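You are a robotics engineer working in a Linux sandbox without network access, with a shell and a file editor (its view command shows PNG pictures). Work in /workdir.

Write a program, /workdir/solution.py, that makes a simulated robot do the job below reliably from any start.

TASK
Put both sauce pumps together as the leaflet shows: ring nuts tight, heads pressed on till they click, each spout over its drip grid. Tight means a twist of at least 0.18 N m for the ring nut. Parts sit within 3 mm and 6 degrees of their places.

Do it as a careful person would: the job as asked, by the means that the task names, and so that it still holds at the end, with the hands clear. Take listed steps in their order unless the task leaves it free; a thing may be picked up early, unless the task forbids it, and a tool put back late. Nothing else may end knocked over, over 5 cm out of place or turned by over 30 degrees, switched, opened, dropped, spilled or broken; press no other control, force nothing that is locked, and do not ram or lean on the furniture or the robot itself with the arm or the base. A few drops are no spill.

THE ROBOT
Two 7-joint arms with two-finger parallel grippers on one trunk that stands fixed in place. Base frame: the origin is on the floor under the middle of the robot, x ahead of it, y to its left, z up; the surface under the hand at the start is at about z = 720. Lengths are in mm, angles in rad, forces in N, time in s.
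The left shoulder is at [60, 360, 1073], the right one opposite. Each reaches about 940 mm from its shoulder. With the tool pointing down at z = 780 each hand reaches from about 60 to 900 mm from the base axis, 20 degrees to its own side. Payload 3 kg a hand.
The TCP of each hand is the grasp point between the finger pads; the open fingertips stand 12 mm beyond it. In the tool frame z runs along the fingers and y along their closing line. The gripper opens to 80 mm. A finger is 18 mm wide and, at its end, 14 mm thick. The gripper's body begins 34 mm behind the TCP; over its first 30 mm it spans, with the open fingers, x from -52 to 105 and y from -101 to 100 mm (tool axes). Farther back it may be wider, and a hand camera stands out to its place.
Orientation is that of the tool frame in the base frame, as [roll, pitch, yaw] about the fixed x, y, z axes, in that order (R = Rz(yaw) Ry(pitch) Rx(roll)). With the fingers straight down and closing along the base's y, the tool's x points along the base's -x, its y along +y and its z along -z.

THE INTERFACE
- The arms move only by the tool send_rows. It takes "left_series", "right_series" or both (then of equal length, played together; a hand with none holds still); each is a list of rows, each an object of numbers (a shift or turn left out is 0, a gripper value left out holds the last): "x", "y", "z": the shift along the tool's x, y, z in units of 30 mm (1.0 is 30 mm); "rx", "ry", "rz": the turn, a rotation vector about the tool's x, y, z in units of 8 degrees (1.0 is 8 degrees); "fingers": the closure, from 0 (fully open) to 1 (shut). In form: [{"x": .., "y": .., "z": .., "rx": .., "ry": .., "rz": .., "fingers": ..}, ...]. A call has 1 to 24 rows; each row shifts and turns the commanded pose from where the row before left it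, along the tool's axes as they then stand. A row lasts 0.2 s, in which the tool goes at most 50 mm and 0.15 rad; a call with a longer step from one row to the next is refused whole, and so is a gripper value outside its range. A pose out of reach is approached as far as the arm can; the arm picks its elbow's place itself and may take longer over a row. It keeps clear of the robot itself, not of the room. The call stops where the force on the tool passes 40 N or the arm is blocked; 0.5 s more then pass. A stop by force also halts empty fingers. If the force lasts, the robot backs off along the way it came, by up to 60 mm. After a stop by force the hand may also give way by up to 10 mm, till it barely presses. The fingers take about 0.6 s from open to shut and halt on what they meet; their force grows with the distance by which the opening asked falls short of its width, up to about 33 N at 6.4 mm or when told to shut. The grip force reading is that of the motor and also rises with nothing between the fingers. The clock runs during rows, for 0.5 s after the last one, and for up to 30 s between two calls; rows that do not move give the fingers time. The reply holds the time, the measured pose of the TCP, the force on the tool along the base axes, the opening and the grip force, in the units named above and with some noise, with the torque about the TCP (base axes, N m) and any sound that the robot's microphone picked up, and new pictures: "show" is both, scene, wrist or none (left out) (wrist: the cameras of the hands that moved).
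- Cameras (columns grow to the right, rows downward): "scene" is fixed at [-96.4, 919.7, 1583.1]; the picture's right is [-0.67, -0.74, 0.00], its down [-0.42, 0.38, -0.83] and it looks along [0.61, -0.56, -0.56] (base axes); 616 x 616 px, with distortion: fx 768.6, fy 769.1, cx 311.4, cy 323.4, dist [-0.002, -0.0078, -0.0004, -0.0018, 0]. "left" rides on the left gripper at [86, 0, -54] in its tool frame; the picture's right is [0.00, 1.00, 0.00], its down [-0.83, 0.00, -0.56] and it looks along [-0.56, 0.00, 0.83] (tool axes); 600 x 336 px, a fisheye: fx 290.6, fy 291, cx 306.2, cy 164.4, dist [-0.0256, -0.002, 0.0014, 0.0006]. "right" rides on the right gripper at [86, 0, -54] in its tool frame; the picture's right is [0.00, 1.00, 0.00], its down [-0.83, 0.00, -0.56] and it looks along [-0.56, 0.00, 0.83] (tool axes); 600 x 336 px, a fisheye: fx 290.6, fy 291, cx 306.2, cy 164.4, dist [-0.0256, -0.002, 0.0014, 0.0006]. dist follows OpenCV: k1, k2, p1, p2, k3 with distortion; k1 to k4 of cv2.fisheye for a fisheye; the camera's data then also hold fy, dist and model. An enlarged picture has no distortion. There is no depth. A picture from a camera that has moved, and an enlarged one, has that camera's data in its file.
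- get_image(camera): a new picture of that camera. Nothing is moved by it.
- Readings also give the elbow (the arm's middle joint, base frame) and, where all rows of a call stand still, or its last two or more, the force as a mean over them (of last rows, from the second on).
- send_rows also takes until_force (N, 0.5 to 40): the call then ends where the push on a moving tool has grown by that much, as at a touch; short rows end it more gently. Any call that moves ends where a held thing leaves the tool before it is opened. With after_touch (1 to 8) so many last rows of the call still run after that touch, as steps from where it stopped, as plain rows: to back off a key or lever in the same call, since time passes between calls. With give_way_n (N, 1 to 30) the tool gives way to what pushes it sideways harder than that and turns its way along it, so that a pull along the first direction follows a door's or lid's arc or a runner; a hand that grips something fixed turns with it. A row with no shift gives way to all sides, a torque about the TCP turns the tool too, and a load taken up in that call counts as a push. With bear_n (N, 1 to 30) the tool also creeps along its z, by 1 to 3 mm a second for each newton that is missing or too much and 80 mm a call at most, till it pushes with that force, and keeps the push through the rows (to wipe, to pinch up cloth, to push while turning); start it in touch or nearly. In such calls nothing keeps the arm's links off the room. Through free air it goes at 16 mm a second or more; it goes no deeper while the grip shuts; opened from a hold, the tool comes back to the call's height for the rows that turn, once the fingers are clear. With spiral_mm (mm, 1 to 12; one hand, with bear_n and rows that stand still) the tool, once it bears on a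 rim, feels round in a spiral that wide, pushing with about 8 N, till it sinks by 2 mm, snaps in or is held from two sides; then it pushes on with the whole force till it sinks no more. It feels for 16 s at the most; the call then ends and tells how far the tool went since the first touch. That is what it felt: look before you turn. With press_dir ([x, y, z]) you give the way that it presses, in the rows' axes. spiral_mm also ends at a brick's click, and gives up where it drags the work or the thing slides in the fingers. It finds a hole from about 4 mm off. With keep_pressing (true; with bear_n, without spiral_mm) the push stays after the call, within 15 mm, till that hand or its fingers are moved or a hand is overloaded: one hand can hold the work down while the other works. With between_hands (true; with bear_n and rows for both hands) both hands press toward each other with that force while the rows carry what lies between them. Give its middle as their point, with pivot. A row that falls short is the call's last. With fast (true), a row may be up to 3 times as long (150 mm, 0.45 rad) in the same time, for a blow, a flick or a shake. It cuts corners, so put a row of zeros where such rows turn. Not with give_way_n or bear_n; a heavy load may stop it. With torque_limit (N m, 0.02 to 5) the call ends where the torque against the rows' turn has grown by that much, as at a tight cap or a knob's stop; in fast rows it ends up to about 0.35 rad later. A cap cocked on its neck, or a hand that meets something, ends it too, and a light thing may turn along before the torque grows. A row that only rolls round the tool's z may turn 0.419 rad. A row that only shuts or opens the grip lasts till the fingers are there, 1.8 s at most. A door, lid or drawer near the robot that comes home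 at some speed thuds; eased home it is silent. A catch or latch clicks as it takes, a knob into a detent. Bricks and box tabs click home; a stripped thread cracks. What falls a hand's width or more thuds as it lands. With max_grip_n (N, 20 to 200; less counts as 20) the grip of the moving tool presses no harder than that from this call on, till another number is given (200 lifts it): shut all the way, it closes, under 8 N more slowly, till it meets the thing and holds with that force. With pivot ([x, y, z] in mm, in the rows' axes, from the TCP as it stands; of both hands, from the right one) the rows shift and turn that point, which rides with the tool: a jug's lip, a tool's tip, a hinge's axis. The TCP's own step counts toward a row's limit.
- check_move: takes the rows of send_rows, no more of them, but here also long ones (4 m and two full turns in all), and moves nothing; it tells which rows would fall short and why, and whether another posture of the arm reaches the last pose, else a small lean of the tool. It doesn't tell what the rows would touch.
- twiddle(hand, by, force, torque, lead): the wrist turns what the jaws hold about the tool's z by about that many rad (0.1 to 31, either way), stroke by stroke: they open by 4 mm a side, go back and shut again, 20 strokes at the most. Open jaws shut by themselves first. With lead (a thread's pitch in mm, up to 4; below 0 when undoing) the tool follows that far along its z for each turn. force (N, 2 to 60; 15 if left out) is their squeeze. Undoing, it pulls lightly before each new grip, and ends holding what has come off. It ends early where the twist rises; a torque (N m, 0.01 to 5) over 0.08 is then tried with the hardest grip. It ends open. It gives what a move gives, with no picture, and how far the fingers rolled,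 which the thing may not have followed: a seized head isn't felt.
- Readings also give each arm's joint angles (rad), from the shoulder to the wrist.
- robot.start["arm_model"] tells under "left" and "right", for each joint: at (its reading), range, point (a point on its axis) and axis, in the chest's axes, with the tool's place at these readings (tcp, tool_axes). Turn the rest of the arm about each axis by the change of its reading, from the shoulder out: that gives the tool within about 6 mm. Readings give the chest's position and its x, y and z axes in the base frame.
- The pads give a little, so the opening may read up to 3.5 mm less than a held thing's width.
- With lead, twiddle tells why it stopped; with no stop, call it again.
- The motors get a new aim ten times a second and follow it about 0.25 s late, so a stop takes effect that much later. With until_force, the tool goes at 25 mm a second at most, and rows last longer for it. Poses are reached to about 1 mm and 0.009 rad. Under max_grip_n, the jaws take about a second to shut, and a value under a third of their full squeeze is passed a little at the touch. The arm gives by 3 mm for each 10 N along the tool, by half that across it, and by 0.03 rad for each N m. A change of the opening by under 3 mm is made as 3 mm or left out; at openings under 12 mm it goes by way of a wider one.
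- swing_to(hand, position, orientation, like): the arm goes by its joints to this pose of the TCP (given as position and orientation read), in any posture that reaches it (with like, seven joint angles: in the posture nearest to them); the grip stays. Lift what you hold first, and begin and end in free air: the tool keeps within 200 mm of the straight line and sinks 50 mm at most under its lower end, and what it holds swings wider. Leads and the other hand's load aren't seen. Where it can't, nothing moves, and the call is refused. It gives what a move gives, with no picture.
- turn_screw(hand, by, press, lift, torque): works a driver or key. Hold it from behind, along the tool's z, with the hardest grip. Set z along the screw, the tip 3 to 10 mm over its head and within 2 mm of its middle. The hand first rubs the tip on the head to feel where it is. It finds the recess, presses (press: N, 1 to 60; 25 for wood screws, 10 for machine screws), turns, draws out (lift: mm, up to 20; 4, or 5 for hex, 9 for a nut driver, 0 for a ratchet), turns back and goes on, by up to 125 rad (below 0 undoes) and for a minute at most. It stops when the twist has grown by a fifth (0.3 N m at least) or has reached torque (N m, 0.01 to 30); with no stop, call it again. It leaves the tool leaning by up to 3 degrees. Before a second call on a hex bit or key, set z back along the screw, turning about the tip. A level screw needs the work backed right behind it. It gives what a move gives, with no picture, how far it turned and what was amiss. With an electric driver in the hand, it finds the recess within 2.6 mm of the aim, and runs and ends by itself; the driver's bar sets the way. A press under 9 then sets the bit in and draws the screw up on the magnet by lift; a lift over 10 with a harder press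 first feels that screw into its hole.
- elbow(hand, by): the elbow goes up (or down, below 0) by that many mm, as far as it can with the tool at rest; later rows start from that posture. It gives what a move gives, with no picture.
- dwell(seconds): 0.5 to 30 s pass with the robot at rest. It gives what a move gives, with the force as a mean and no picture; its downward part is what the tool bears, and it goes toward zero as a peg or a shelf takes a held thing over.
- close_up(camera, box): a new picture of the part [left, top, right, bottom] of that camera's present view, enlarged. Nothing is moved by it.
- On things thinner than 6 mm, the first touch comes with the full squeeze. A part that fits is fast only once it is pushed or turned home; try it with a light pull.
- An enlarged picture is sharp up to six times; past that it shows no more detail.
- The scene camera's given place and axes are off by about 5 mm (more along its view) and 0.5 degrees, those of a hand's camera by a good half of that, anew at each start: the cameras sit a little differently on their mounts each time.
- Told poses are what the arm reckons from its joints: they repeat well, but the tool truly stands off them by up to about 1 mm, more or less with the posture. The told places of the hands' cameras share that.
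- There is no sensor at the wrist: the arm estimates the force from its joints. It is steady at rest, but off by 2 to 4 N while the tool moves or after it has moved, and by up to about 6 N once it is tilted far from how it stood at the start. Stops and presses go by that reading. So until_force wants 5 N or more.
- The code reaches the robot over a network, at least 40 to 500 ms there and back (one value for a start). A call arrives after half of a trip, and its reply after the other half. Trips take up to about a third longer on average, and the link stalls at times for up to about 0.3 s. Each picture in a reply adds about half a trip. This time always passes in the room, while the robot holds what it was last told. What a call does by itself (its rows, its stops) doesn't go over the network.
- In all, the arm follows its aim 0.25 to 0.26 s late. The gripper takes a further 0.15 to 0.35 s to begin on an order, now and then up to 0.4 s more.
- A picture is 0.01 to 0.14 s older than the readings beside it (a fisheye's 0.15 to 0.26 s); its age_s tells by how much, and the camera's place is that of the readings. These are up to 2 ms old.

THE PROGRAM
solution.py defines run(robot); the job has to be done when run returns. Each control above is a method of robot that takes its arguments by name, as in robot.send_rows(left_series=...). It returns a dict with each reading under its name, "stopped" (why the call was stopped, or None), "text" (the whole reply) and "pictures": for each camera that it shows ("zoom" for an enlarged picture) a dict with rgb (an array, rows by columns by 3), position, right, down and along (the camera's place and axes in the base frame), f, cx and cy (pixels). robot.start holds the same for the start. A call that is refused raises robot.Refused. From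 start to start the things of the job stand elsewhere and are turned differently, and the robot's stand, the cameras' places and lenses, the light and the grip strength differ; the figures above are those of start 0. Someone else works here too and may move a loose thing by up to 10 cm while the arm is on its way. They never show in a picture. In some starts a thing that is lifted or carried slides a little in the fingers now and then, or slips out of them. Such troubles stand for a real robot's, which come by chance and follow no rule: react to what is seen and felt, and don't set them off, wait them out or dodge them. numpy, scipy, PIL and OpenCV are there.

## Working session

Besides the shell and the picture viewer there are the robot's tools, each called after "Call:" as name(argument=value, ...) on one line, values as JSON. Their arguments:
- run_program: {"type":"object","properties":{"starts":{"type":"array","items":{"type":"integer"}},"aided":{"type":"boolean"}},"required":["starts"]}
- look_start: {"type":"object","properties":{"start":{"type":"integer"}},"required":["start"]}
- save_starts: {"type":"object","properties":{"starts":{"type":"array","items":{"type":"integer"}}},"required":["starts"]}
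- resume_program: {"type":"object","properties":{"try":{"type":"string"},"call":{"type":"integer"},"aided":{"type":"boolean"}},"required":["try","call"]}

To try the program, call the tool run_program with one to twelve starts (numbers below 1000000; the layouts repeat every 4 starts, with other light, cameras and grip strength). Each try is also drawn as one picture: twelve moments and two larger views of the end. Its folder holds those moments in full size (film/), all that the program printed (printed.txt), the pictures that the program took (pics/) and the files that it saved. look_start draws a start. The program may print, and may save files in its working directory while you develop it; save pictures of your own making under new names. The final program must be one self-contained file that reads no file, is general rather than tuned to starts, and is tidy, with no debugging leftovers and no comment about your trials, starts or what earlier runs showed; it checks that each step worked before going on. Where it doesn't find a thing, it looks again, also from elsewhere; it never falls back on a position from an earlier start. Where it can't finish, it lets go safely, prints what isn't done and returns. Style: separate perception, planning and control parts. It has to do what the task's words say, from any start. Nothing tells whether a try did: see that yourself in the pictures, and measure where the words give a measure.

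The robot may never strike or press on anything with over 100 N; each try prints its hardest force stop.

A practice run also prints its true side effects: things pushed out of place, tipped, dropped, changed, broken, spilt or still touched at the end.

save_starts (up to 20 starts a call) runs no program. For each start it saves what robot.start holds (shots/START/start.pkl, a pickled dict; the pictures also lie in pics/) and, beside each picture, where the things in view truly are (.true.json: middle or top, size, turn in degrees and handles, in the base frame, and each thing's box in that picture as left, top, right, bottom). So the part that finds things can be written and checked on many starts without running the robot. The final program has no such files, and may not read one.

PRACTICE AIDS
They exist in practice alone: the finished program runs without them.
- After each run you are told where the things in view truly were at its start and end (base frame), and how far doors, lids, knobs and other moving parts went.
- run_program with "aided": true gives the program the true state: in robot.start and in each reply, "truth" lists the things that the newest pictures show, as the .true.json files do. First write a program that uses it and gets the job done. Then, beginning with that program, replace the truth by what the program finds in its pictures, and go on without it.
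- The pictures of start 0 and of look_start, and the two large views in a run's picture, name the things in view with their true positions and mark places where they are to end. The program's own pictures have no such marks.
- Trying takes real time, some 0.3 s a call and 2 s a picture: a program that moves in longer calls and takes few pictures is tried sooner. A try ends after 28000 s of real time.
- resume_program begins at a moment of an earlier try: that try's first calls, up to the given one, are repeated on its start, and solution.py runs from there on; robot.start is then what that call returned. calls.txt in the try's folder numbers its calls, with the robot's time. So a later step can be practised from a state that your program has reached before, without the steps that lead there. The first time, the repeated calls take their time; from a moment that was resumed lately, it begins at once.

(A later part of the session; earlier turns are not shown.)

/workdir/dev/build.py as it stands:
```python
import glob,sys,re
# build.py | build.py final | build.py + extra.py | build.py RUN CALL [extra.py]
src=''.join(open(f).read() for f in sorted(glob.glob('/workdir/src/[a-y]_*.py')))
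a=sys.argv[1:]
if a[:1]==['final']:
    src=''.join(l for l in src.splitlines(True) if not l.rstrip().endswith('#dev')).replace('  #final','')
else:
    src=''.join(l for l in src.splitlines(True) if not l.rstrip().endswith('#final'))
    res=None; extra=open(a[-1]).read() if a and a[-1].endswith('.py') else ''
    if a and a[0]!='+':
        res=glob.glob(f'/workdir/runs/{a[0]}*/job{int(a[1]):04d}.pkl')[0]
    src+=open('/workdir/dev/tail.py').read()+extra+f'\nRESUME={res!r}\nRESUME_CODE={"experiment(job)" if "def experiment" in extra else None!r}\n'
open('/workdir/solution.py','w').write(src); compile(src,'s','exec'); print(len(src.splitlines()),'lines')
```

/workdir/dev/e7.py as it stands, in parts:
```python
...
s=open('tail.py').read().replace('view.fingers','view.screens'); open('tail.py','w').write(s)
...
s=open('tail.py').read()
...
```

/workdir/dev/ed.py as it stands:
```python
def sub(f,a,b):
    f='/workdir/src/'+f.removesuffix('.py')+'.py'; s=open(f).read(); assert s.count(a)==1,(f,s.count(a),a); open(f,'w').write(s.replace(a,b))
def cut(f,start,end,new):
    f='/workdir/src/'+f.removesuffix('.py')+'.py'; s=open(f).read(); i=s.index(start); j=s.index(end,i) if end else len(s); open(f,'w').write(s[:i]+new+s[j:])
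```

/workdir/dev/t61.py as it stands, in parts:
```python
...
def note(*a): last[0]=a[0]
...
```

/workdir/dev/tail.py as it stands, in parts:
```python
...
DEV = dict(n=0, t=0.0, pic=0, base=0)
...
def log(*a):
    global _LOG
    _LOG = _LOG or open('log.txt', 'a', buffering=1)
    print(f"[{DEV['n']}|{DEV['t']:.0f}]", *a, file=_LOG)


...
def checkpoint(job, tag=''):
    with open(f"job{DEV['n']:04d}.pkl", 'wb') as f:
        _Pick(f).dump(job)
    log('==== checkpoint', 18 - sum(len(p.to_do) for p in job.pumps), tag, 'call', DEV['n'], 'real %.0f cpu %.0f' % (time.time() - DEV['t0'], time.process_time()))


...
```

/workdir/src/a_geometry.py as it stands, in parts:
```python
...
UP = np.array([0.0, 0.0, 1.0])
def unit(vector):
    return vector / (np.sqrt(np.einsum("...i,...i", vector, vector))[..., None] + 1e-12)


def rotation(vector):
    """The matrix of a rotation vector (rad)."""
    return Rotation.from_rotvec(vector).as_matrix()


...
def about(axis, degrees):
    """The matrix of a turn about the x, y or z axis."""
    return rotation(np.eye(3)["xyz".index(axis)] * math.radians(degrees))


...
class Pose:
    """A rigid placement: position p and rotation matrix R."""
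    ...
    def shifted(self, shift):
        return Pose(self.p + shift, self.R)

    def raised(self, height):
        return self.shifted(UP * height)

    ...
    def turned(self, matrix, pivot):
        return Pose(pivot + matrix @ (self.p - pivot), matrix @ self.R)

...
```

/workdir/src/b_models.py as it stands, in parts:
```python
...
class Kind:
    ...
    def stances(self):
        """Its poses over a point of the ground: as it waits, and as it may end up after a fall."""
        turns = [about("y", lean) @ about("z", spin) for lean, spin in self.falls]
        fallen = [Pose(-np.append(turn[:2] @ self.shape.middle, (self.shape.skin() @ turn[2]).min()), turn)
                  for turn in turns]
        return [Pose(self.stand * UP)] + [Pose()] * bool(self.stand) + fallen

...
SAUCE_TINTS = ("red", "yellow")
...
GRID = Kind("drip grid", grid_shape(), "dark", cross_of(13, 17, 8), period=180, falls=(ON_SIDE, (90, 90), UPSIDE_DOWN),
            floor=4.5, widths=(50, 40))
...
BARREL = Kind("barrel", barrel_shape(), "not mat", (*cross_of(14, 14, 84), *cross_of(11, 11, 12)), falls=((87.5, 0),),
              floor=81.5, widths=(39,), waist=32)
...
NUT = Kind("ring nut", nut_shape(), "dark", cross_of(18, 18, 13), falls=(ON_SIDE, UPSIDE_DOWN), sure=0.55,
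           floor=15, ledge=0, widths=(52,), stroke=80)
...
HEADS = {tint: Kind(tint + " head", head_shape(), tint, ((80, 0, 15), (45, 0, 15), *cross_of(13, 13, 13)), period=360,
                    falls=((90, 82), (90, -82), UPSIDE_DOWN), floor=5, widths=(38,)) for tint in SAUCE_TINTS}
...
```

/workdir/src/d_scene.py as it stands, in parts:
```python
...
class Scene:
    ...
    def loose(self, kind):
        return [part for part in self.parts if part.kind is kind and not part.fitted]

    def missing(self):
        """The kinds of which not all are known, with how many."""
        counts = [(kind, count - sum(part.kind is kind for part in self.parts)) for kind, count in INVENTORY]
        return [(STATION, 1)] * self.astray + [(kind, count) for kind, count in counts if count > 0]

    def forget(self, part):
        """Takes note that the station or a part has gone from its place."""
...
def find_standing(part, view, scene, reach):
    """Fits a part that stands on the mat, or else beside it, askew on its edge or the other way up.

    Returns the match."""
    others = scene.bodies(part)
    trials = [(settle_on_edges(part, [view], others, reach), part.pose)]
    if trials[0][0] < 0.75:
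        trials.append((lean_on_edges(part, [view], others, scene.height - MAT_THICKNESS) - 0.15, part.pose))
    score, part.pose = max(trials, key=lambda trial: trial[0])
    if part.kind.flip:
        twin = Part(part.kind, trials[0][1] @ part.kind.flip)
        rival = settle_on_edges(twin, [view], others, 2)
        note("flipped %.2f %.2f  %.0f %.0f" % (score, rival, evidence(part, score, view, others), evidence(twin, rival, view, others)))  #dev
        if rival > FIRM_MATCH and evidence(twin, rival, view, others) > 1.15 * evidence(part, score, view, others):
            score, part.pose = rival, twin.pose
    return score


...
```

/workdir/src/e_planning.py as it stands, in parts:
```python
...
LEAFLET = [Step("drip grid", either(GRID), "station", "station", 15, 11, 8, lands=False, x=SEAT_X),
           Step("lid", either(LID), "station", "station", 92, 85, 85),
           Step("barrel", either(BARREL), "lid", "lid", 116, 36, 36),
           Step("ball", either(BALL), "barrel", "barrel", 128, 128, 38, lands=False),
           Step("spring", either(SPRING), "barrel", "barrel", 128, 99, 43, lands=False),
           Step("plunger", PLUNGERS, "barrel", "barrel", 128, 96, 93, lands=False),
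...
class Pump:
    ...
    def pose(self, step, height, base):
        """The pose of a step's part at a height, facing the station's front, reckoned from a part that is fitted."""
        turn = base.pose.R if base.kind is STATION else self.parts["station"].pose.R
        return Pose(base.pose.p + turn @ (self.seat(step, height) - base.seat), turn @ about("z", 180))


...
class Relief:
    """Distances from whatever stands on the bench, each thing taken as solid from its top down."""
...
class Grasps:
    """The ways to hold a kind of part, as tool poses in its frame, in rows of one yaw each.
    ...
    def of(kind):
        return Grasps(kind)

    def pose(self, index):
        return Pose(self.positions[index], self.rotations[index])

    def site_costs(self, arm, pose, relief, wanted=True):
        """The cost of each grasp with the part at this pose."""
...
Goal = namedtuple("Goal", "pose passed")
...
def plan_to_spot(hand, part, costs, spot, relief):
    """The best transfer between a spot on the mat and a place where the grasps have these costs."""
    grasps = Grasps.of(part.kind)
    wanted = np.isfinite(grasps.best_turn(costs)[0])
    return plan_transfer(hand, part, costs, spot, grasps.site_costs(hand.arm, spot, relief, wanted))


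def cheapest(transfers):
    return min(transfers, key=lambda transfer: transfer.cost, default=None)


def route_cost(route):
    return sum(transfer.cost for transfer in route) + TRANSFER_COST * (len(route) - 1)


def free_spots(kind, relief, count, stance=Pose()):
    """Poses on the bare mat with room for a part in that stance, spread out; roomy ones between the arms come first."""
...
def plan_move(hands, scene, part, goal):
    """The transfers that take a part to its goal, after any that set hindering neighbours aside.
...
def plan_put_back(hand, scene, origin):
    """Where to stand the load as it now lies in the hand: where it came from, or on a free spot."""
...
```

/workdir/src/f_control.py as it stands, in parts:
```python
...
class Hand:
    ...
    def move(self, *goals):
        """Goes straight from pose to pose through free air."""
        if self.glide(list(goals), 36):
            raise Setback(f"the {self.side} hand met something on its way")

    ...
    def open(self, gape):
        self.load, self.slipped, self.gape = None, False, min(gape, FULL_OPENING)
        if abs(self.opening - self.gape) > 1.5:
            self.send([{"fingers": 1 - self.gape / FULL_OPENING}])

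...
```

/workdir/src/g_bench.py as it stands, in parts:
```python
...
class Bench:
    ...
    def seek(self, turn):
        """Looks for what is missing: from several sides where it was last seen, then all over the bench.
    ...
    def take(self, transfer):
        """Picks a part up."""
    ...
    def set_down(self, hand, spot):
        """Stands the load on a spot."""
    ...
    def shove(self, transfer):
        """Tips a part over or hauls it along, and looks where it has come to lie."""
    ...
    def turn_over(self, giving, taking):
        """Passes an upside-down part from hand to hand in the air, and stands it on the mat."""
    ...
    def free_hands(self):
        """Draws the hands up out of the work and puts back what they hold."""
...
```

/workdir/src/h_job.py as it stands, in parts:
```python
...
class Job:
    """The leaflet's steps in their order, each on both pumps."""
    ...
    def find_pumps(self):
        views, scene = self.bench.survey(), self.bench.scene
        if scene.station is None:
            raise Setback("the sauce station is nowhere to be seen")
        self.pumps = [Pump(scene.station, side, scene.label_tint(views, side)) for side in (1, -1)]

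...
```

```bash
cd /workdir/dev; cat > xs.py <<'EOF'

def right_it(job, kind):
    bench, scene = job.bench, job.bench.scene
    step = [s for s in LEAFLET if kind in s.kinds.values()][0]
    pump = [p for p in job.pumps if step.kinds[p.tint] is kind][0]
    goal = Goal(pump.pose(step, step.stop, scene.station), [])
    for attempt in range(7):
        try:
            bench.free_hands(); bench.seek(0)
            odd = [p for p in scene.loose(kind) if not p.upright]
            if not odd:
                log('* RESULT', kind.name, 'attempt', attempt, [k.name for k, _ in scene.missing()]); return
            route = plan_move(bench.hands, scene, odd[0], goal); note('route', route)
            if not np.isfinite(route_cost(route)):
                log('* RESULT no route', kind.name, odd[0].pose.p, odd[0].pose.axis); return
            if route[0].way == "pass": bench.turn_over(*route)
            elif route[0].way != "carry": bench.shove(route[0])
            else:
                bench.take(route[0])
                bench.set_down(route[0].hand, route[0].goal if len(route) > 1 else plan_put_back(route[0].hand, scene, Pose(bench.origin.p * [1, 1, 0] + scene.height * UP)))
        except Setback as s:
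            log('* SETBACK', s)
    log('* RESULT gave up', kind.name)


def _work(self):
    self.find_pumps()
    bench, scene = self.bench, self.bench.scene
    rng = np.random.default_rng(int(abs(sum(DEV['robot'].start['left_position'])) * 10))
    for kind in (GRID, NUT, HEADS[SAUCE_TINTS[rng.integers(2)]], BARREL):
        checkpoint(self, kind.name)
        try:
            grasps = Grasps.of(kind)
            if kind is BARREL:
                part = max(scene.loose(kind), key=lambda p: min(np.linalg.norm(p.pose.p - h.arm.shoulder) for h in bench.hands))
                relief = Relief(scene, part)
                T = cheapest(plan_to_spot(h, part, grasps.site_costs(h.arm, part.pose, relief), part.pose, relief) for h in bench.hands)
                bench.take(T)
                out = about('z', rng.uniform(-70, 70)) @ unit((part.pose.p - T.hand.arm.shoulder) * [1, 1, 0])
                T.hand.move(T.hand.aim.shifted(-60 * unit((part.pose.p - T.hand.arm.shoulder) * [1, 1, 0])))
                T.hand.move(T.hand.aim.turned(rotation(np.cross(UP, out) * math.radians(26)), part.middle).raised(-18))
                T.hand.open(80); T.hand.move(T.hand.aim.raised(60))
            else:
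                part = scene.loose(kind)[rng.integers(len(scene.loose(kind)))]
                relief = Relief(scene, part)
                stance = kind.stances[1 + (rng.integers(2) if kind is not NUT else 0)]
                spots = [Pose(s.p) @ Pose(R=about('z', rng.uniform(0, 360)) @ s.R) for s in free_spots(kind, relief, 8, stance)]
                src = {h: grasps.site_costs(h.arm, part.pose, relief) for h in bench.hands}
                T = cheapest(plan_to_spot(h, part, src[h], s, relief) for h in bench.hands for s in spots)
                note('route', [T])
                if not np.isfinite(T.cost): continue
                bench.take(T); bench.set_down(T.hand, T.goal)
            if part in scene.parts: scene.forget(part)
            scene.mistaken = []
        except Setback as s:
            log('* SETBACK (laying)', s)
        checkpoint(self, 'laid')
        right_it(self, kind)
    for p in self.pumps: p.to_do = []
Job.work = _work
EOF
cd ..; python3 dev/build.py + dev/xs.py
```

```text
2659 lines
```

Call:
run_program(starts=[0,1,2,3])

```text
start 0: the program ran to its end; ended at 449 s after 279 calls; force stops 0; side effects: none; picture: runs/038_start0/film.png
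truly, at the start (base frame, mm): sauce station middle [767.0, 184.0, 769.0], turned -87.0 degrees; drip grid middle [618.0, 369.0, 730.0], turned -89.0 degrees; pump lid middle [864.0, 407.0, 738.0], turned -76.0 degrees; pump barrel middle [858.0, 547.0, 769.0], turned -106.0 degrees; valve ball middle [590.0, 227.0, 738.0], turned -100.0 degrees; spring middle [775.0, -67.0, 748.0], turned -104.0 degrees; plunger middle [733.0, 469.0, 762.0], turned -91.0 degrees; portion collar middle [755.0, 16.0, 729.0], turned -83.0 degrees; drip grid middle [617.0, 45.0, 730.0], turned -71.0 degrees; pump lid middle [866.0, -31.0, 738.0], turned -95.0 degrees; pump barrel middle [853.0, -172.0, 769.0], turned -101.0 degrees; valve ball middle [582.0, 184.0, 738.0], turned -100.0 degrees; spring middle [711.0, -128.0, 748.0], turned -108.0 degrees; plunger middle [796.0, 568.0, 762.0], turned -99.0 degrees; portion collar middle [715.0, 33.0, 729.0], turned -85.0 degrees; ring nut middle [714.0, 388.0, 736.0], turned -116.0 degrees
truly, at the end (base frame, mm): sauce station middle [767.0, 184.0, 769.0], turned -87.0 degrees; drip grid middle [618.0, 369.0, 730.0], turned -89.0 degrees; pump lid middle [864.0, 407.0, 738.0], turned -76.0 degrees; pump barrel middle [620.0, 288.0, 769.0], turned -157.0 degrees; valve ball middle [590.0, 227.0, 738.0], turned -100.0 degrees; spring middle [775.0, -67.0, 748.0], turned -104.0 degrees; plunger middle [733.0, 469.0, 762.0], turned -91.0 degrees; portion collar middle [755.0, 16.0, 729.0], turned -83.0 degrees; drip grid middle [603.0, 72.0, 730.0], turned 90.0 degrees; pump lid middle [866.0, -31.0, 738.0], turned -95.0 degrees; pump barrel middle [853.0, -172.0, 769.0], turned -101.0 degrees; valve ball middle [582.0, 184.0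, 738.0], turned -100.0 degrees; spring middle [711.0, -128.0, 748.0], turned -108.0 degrees; plunger middle [631.0, 145.0, 762.0], turned -179.0 degrees; portion collar middle [715.0, 33.0, 729.0], turned -85.0 degrees; ring nut middle [714.0, 388.0, 736.0], turned -116.0 degrees
Both pumps are put together.

start 1: the program ran to its end; ended at 408 s after 212 calls; force stops 0; side effects: none; picture: runs/038_start1/film.png
truly, at the start (base frame, mm): sauce station middle [790.0, 208.0, 769.0], turned -94.0 degrees; drip grid middle [637.0, 274.0, 730.0], turned -101.0 degrees; pump lid middle [845.0, 405.0, 738.0], turned -87.0 degrees; pump barrel middle [945.0, 540.0, 766.0], turned -116.0 degrees; valve ball middle [586.0, 194.0, 738.0], turned -70.0 degrees; spring middle [789.0, -148.0, 748.0], turned -104.0 degrees; plunger middle [707.0, 564.0, 762.0], turned -64.0 degrees; portion collar middle [741.0, 28.0, 729.0], turned -104.0 degrees; drip grid middle [607.0, 67.0, 730.0], turned -87.0 degrees; pump lid middle [844.0, -31.0, 738.0], turned -72.0 degrees; pump barrel middle [868.0, -183.0, 769.0], turned -94.0 degrees; valve ball middle [602.0, 152.0, 738.0], turned -70.0 degrees; spring middle [703.0, -140.0, 748.0], turned -72.0 degrees; plunger middle [815.0, 535.0, 762.0], turned -101.0 degrees; portion collar middle [662.0, 57.0, 729.0], turned -104.0 degrees; ring nut middle [741.0, 411.0, 736.0], turned -81.0 degrees
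truly, at the end (base frame, mm): sauce station middle [790.0, 208.0, 769.0], turned -94.0 degrees; drip grid middle [637.0, 274.0, 730.0], turned -101.0 degrees; pump lid middle [845.0, 405.0, 738.0], turned -87.0 degrees; pump barrel middle [592.0, -181.0, 769.0], turned -145.0 degrees; valve ball middle [586.0, 194.0, 738.0], turned -70.0 degrees; spring middle [789.0, -148.0, 748.0], turned -104.0 degrees; plunger middle [707.0, 564.0, 762.0], turned -64.0 degrees; portion collar middle [741.0, 28.0, 729.0], turned -104.0 degrees; drip grid middle [607.0, 67.0, 730.0], turned -87.0 degrees; pump lid middle [844.0, -31.0, 738.0], turned -72.0 degrees; pump barrel middle [868.0, -183.0, 769.0], turned -94.0 degrees; valve ball middle [602.0, 152.0, 738.0], turned -70.0 degrees; spring middle [703.0, -140.0, 748.0], turned -72.0 degrees; plunger middle [650.0, 1.0, 762.0], turned -160.0 degrees; portion collar middle [662.0, 57.0, 729.0], turned -104.0 degrees; ring nut middle [741.0, 411.0, 736.0], turned -81.0 degrees
Both pumps are put together.

start 2: the program ran to its end; ended at 450 s after 302 calls; force stops 0; side effects: none; picture: runs/038_start2/film.png
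truly, at the start (base frame, mm): sauce station middle [820.0, 188.0, 769.0], turned -104.0 degrees; drip grid middle [598.0, 346.0, 730.0], turned -91.0 degrees; pump lid middle [890.0, 416.0, 738.0], turned -94.0 degrees; pump barrel middle [875.0, 562.0, 769.0], turned -89.0 degrees; valve ball middle [588.0, 192.0, 738.0], turned -56.0 degrees; spring middle [779.0, -140.0, 748.0], turned -113.0 degrees; plunger middle [785.0, 425.0, 762.0], turned -121.0 degrees; portion collar middle [779.0, 5.0, 729.0], turned -111.0 degrees; drip grid middle [620.0, 86.0, 730.0], turned -89.0 degrees; pump lid middle [879.0, -42.0, 738.0], turned -94.0 degrees; pump barrel middle [888.0, -143.0, 769.0], turned -125.0 degrees; valve ball middle [613.0, 155.0, 738.0], turned -56.0 degrees; spring middle [779.0, -188.0, 748.0], turned -98.0 degrees; plunger middle [746.0, 534.0, 762.0], turned -57.0 degrees; portion collar middle [731.0, 16.0, 729.0], turned -74.0 degrees; ring nut middle [700.0, 368.0, 736.0], turned -88.0 degrees
truly, at the end (base frame, mm): sauce station middle [820.0, 188.0, 769.0], turned -104.0 degrees; drip grid middle [598.0, 346.0, 730.0], turned -91.0 degrees; pump lid middle [890.0, 416.0, 738.0], turned -94.0 degrees; pump barrel middle [875.0, 562.0, 769.0], turned -89.0 degrees; valve ball middle [588.0, 192.0, 738.0], turned -56.0 degrees; spring middle [779.0, -140.0, 748.0], turned -113.0 degrees; plunger middle [785.0, 425.0, 762.0], turned -121.0 degrees; portion collar middle [779.0, 5.0, 729.0], turned -111.0 degrees; drip grid middle [655.0, 28.0, 730.0], turned 40.0 degrees; pump lid middle [879.0, -42.0, 738.0], turned -94.0 degrees; pump barrel middle [660.0, 112.0, 769.0], turned -99.0 degrees; valve ball middle [613.0, 155.0, 738.0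], turned -56.0 degrees; spring middle [606.0, -169.0, 748.0], turned -138.0 degrees; plunger middle [746.0, 534.0, 762.0], turned -57.0 degrees; portion collar middle [731.0, 16.0, 729.0], turned -74.0 degrees; ring nut middle [700.0, 368.0, 736.0], turned -88.0 degrees
solution.py:2473: RuntimeWarning: invalid value encountered in arcsin
  log('  route', T.part.kind.name, T.way, T.hand.side, 'cost %.1f tilt %.0f yaw %.0f->%.0f' % (T.cost, np.degrees(np.arcsin(-T.grasp.R[2, 0])), wrap(p.yaw + 180), wrap(q.yaw + 180)), 'to', T.goal.p.round())
Both pumps are put together.

start 3: the program ran to its end; ended at 594 s after 325 calls; force stops 0; side effects: none; picture: runs/038_start3/film.png
truly, at the start (base frame, mm): sauce station middle [816.0, 198.0, 769.0], turned -96.0 degrees; drip grid middle [641.0, 326.0, 730.0], turned -64.0 degrees; pump lid middle [881.0, 426.0, 738.0], turned -99.0 degrees; pump barrel middle [886.0, 535.0, 769.0], turned -103.0 degrees; valve ball middle [632.0, 204.0, 738.0], turned -110.0 degrees; spring middle [796.0, -148.0, 748.0], turned -65.0 degrees; plunger middle [734.0, 559.0, 762.0], turned -104.0 degrees; portion collar middle [740.0, -3.0, 729.0], turned -105.0 degrees; drip grid middle [611.0, 75.0, 730.0], turned -83.0 degrees; pump lid middle [871.0, -20.0, 738.0], turned -102.0 degrees; pump barrel middle [858.0, -142.0, 769.0], turned -61.0 degrees; valve ball middle [617.0, 163.0, 738.0], turned -110.0 degrees; spring middle [751.0, -177.0, 748.0], turned -85.0 degrees; plunger middle [802.0, 573.0, 762.0], turned -89.0 degrees; portion collar middle [673.0, 108.0, 729.0], turned -89.0 degrees; ring nut middle [764.0, 422.0, 736.0], turned -58.0 degrees
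truly, at the end (base frame, mm): sauce station middle [816.0, 198.0, 769.0], turned -96.0 degrees; drip grid middle [641.0, 326.0, 730.0], turned -64.0 degrees; pump lid middle [881.0, 426.0, 738.0], turned -99.0 degrees; pump barrel middle [704.0, 47.0, 769.0], turned -145.0 degrees; valve ball middle [632.0, 204.0, 738.0], turned -110.0 degrees; spring middle [796.0, -148.0, 748.0], turned -65.0 degrees; plunger middle [734.0, 559.0, 762.0], turned -104.0 degrees; portion collar middle [740.0, -3.0, 729.0], turned -105.0 degrees; drip grid middle [596.0, -7.0, 730.0], turned 71.0 degrees; pump lid middle [871.0, -20.0, 738.0], turned -102.0 degrees; pump barrel middle [858.0, -142.0, 769.0], turned -61.0 degrees; valve ball middle [617.0, 163.0, 738.0], turned -110.0 degrees; spring middle [751.0, -177.0, 748.0], turned -85.0 degrees; plunger middle [679.0, 255.0, 762.0], turned -138.0 degrees; portion collar middle [673.0, 108.0, 729.0], turned -89.0 degrees; ring nut middle [764.0, 422.0, 736.0], turned -58.0 degrees
Both pumps are put together.
```

```bash
cd /workdir; for s in 0 1 2 3; do echo "== $s"; cut -c1-150 runs/038_start$s/log.txt | sed 's/stops so far.*//' | grep -E 'route|SETBACK|RESULT|====|Error' | sed 's/ call.*//;s/|[0-9]*\]/]/'; done
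```

```text
== 0
[34] ==== checkpoint 0 drip grid
[34]   route drip grid carry right cost 6.5 tilt 30 yaw 18->121 to [630.  48. 742.]
[60] ==== checkpoint 0 laid
[69]   route ring nut carry right cost 0.9 tilt -0 yaw 40->0 to [ 660. -168.  722.]
[69]   route drip grid tip right cost 8.5 tilt 9 yaw 40->40 to [658.  -4. 745.]
[96]   route drip grid tip right cost 8.5 tilt 9 yaw 40->40 to [658.  -4. 745.]
[101] * SETBACK the drip grid lies the other way up
[101]   route drip grid tip right cost 8.5 tilt -9 yaw 40->40 to [590. 113. 745.]
[123]   route drip grid pass right cost 0.3 tilt 0 yaw 40->135 to [640. -16. 942.]
[123]   route drip grid pass left cost 4.0 tilt -0 yaw 130->0 to [640. -16. 942.]
[170] * RESULT drip grid attempt 4 []
[170] ==== checkpoint 0 ring nut
[170]   route ring nut carry right cost inf tilt -60 yaw -0->23 to [707. -34. 748.]
[170] ==== checkpoint 0 yellow head
[170]   route yellow head carry right cost inf tilt -60 yaw 70->60 to [669.  11. 741.]
[170] ==== checkpoint 0 barrel
[188] ==== checkpoint 0 laid
[196]   route yellow plunger carry left cost 0.9 tilt 5 yaw 60->-20 to [632. 144. 722.]
[196]   route barrel carry left cost 13.2 tilt 90 yaw 60->-180 to [682.  -0. 738.]
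[196]   route barrel carry left cost 5.7 tilt 45 yaw 171->20 to [656.   0. 722.]
[196]   route barrel carry left cost 0.7 tilt 5 yaw -104->-30 to [656.   0. 722.]
[223]   route barrel carry left cost 13.2 tilt 90 yaw 60->-180 to [682.  -0. 738.]
[223]   route barrel carry left cost 5.7 tilt 45 yaw 171->20 to [656.   0. 722.]
[223]   route barrel carry left cost 0.7 tilt 5 yaw -104->-30 to [656.   0. 722.]
[250]   route barrel carry right cost 5.5 tilt 45 yaw -170->50 to [620. 288. 722.]
[250]   route barrel carry left cost 0.7 tilt 5 yaw -180->-10 to [620. 288. 722.]
[277] * RESULT barrel attempt 3 []
== 1
[36] ==== checkpoint 0 drip grid
[36]   route drip grid carry right cost inf tilt -60 yaw 3->115 to [600.  44. 743.]
[36] ==== checkpoint 0 ring nut
[36]   route ring nut carry right cost 5.5 tilt 30 yaw -20->119 to [ 603. -194.  749.]
[47] * SETBACK (laying) the ring nut is not where it was
[47] ==== checkpoint 0 laid
[55] * RESULT ring nut attempt 0 []
[55] ==== checkpoint 0 red head
[55]   route red head carry right cost inf tilt -60 yaw -68->-49 to [666. -26. 742.]
[55] ==== checkpoint 0 barrel
[74] ==== checkpoint 0 laid
[82]   route yellow plunger carry left cost 0.8 tilt 10 yaw 30->-30 to [652.   0. 723.]
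[82]   route barrel haul left cost 43.0 tilt 46 yaw 20->20 to [819. 506. 739.]
[107]   route barrel haul left cost 43.0 tilt 46 yaw 20->20 to [819. 506. 739.]
[132]   route barrel haul left cost 41.4 tilt 71 yaw 5->5 to [755. 502. 739.]
[156]   route barrel carry left cost 12.0 tilt 90 yaw 10->-180 to [ 666. -184.  739.]
[156]   route barrel carry left cost 4.6 tilt 45 yaw -180->-10 to [ 592. -180.  723.]
[156]   route barrel carry left cost 0.9 tilt 10 yaw -180->-50 to [ 592. -180.  723.]
[185]   route barrel carry left cost 4.6 tilt 45 yaw 180->-10 to [ 592. -180.  723.]
[185]   route barrel carry left cost 0.9 tilt 10 yaw 111->-50 to [ 592. -180.  723.]
[210] * RESULT barrel attempt 5 []
== 2
[34] ==== checkpoint 0 drip grid
[34]   route drip grid carry right cost 6.6 tilt 30 yaw 1->122 to [638.  48. 743.]
[60] ==== checkpoint 0 laid
[70]   route ring nut carry right cost 0.7 tilt 5 yaw -0->10 to [ 700. -172.  723.]
[70]   route drip grid tip right cost 8.5 tilt 8 yaw 40->40 to [670.  -2. 743.]
[97]   route drip grid tip right cost 8.5 tilt 8 yaw 40->40 to [670.  -2. 743.]
[119] * RESULT drip grid attempt 2 []
[119] ==== checkpoint 0 ring nut
[119]   route ring nut carry right cost 5.7 tilt 30 yaw -10->118 to [ 717. -160.  749.]
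[146] ==== checkpoint 0 laid
[156]   route spring carry right cost 0.9 tilt -0 yaw 60->20 to [ 608. -168.  723.]
[156]   route ring nut tip right cost 8.5 tilt -8 yaw 20->20 to [ 748. -211.  749.]
[181]   route ring nut tip right cost 8.5 tilt -8 yaw 20->20 to [ 748. -211.  749.]
[185] * SETBACK the ring nut lies the other way up
[185]   route ring nut tip right cost 8.5 tilt 8 yaw 20->20 to [680. -83. 749.]
[193] * SETBACK the ring nut lies the other way up
[194]   route ring nut tip right cost 8.5 tilt -8 yaw 20->20 to [ 748. -212.  749.]
[198] * SETBACK the ring nut lies the other way up
[198]   route ring nut tip right cost 8.5 tilt 8 yaw 20->20 to [680. -83. 749.]
[205] * SETBACK the ring nut lies the other way up
[206]   route ring nut tip right cost 8.5 tilt -8 yaw 20->20 to [ 748. -212.  749.]
[210] * SETBACK the ring nut lies the other way up
[210]   route ring nut tip right cost 8.5 tilt 8 yaw 20->20 to [680. -83. 749.]
[217] * SETBACK the ring nut lies the other way up
[217] * RESULT gave up ring nut
[217] ==== checkpoint 0 yellow head
[217]   route yellow head carry right cost inf tilt -60 yaw 106->-160 to [681. 273. 742.]
[217] ==== checkpoint 0 barrel
[233] ==== checkpoint 0 laid
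[241]   route barrel carry right cost 14.0 tilt nan yaw 150->30 to [660. 115. 739.]
[241]   route barrel carry left cost 9.6 tilt 35 yaw -150->-4 to [863. 237. 759.]
[271]   route barrel carry left cost 9.6 tilt 35 yaw -150->-4 to [863. 237. 759.]
[300] * RESULT barrel attempt 2 []
== 3
[34] ==== checkpoint 0 drip grid
[34]   route drip grid carry left cost 7.8 tilt 30 yaw -83->79 to [606.  24. 748.]
[58] ==== checkpoint 0 laid
[67]   route red head carry right cost 1.2 tilt -5 yaw 53->-60 to [ 616. -124.  723.]
[67]   route drip grid tip left cost 8.5 tilt -8 yaw -20->-20 to [595. -35. 748.]
[94]   route drip grid tip left cost 8.5 tilt -8 yaw -20->-20 to [595. -35. 748.]
[118] * RESULT drip grid attempt 2 []
[118] ==== checkpoint 0 ring nut
[118]   route ring nut carry right cost 6.1 tilt 30 yaw 90->124 to [711. -82. 749.]
[144] ==== checkpoint 0 laid
[154]   route ring nut tip right cost 11.5 tilt 0 yaw 35->35 to [ 749. -129.  749.]
[159] * SETBACK the ring nut lies the other way up
[159]   route ring nut tip right cost 8.6 tilt -4 yaw 40->40 to [665. -13. 749.]
[163] * SETBACK the ring nut lies the other way up
[163]   route ring nut tip right cost 14.9 tilt 6 yaw 40->40 to [ 749. -131.  749.]
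[184] * RESULT ring nut attempt 3 []
[184] ==== checkpoint 0 yellow head
[184]   route yellow head carry right cost inf tilt -60 yaw 81->-159 to [689.  17. 742.]
[184] ==== checkpoint 0 barrel
[206] ==== checkpoint 0 laid
[214]   route barrel haul left cost 45.4 tilt -38 yaw -95->-95 to [777. 467. 739.]
[239]   route yellow plunger carry left cost 1.0 tilt 5 yaw 40->-10 to [680. 256. 723.]
[239]   route barrel carry left cost 17.8 tilt 90 yaw 62->150 to [652.  57. 739.]
[239]   route barrel carry right cost 3.8 tilt 40 yaw 150->50 to [704.  48. 723.]
[239]   route barrel carry left cost 1.1 tilt 15 yaw 150->-20 to [704.  48. 723.]
[264]   route barrel carry left cost 17.8 tilt 90 yaw 62->150 to [652.  57. 739.]
[264]   route barrel carry right cost 3.8 tilt 40 yaw 150->50 to [704.  48. 723.]
[264]   route barrel carry left cost 1.1 tilt 15 yaw 150->-20 to [704.  48. 723.]
[294]   route barrel carry right cost 3.8 tilt 40 yaw 150->50 to [704.  48. 723.]
[294]   route barrel carry left cost 1.1 tilt 15 yaw 150->-20 to [704.  48. 723.]
[323] * RESULT barrel attempt 4 []
```

```bash
cd /workdir/dev; python3 - <<'EOF'
from ed import *
sub('d_scene','''    if part.kind.flip:
        twin''','''    if part.kind.flip and not part.on_side:
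        twin''')
EOF
sed -i 's/np.arcsin(-T.grasp.R\[2, 0\])/np.arcsin(np.clip(-T.grasp.R[2, 0], -1, 1))/' tail.py; (time python3 t7.py 0 1 2 3) 2>&1 | tail -25 | cut -c1-160; cd ..; cp -r src src_v8; python3 dev/build.py + dev/xd.py
```

```text
2 spring r c0.8/6.1 tilt 5 off 0 yaw 60 30 slack 70 126 SPOT [624.  36.] 3.8s
2 spring l c1.3/1.3 tilt 15 off 0 yaw -30 -14 slack 192 44  1.0s
2 spring l c5.6/5.6 tilt 35 off 7 yaw -30 -14 slack 14 102  0.4s
2 ng nut l c4.3/4.3 tilt 10 off 0 yaw -10 26 slack 183 23  0.9s
2 ng nut l c4.0/4.0 tilt 10 off 0 yaw -30 16 slack 53 27  0.5s
2 collar l c2.6/2.6 tilt 25 off 0 yaw 30 6 slack 29 69  0.4s
2 d head l c3.3/3.3 tilt -20 off 0 yaw -20 -154 slack 53 49  0.4s
3 p grid l c4.6/4.6 tilt 25 off 10 yaw 26 -6 slack 266 158  0.5s
3 p grid l c4.9/4.9 tilt 25 off 10 yaw -83 -6 slack 210 143  0.2s
3 lid l c5.7/5.7 tilt 20 off 0 yaw 41 -46 slack 17 56  4.9s
3 barrel r c1.4/22.6 tilt 20 off 0 yaw 20 50 slack 38 42 SPOT [600. 264.] 4.7s
3 lid r c11.7/17.1 tilt -40 off 7 yaw -162 135 slack 10 117 SPOT [600.  44.] 7.1s
3 lid l c1.5/1.5 tilt 15 off 0 yaw -15 -36 slack 209 41  0.5s
3 barrel l c2.6/2.6 tilt 20 off 4 yaw 20 -6 slack 23 62  0.4s
3 spring l c5.1/5.1 tilt 40 off 4 yaw -30 -6 slack 16 116  4.0s
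3 spring r c0.7/5.9 tilt 5 off 0 yaw 20 30 slack 48 147 SPOT [612.  16.] 3.5s
3 spring l c1.2/1.2 tilt 15 off 0 yaw -30 -16 slack 192 46  0.6s
3 ng nut l c3.8/3.8 tilt 5 off 4 yaw -20 24 slack 82 26  1.0s
3 ng nut l c4.3/4.3 tilt 10 off 0 yaw -10 24 slack 116 22  0.4s
3 d head l c2.0/2.0 tilt 15 off 0 yaw 43 -46 slack 114 48  0.3s
3 w head l c2.1/2.1 tilt 20 off 0 yaw -79 14 slack 179 52  0.3s

real	2m0.816s
user	2m2.971s
sys	0m7.864s
2624 lines
```

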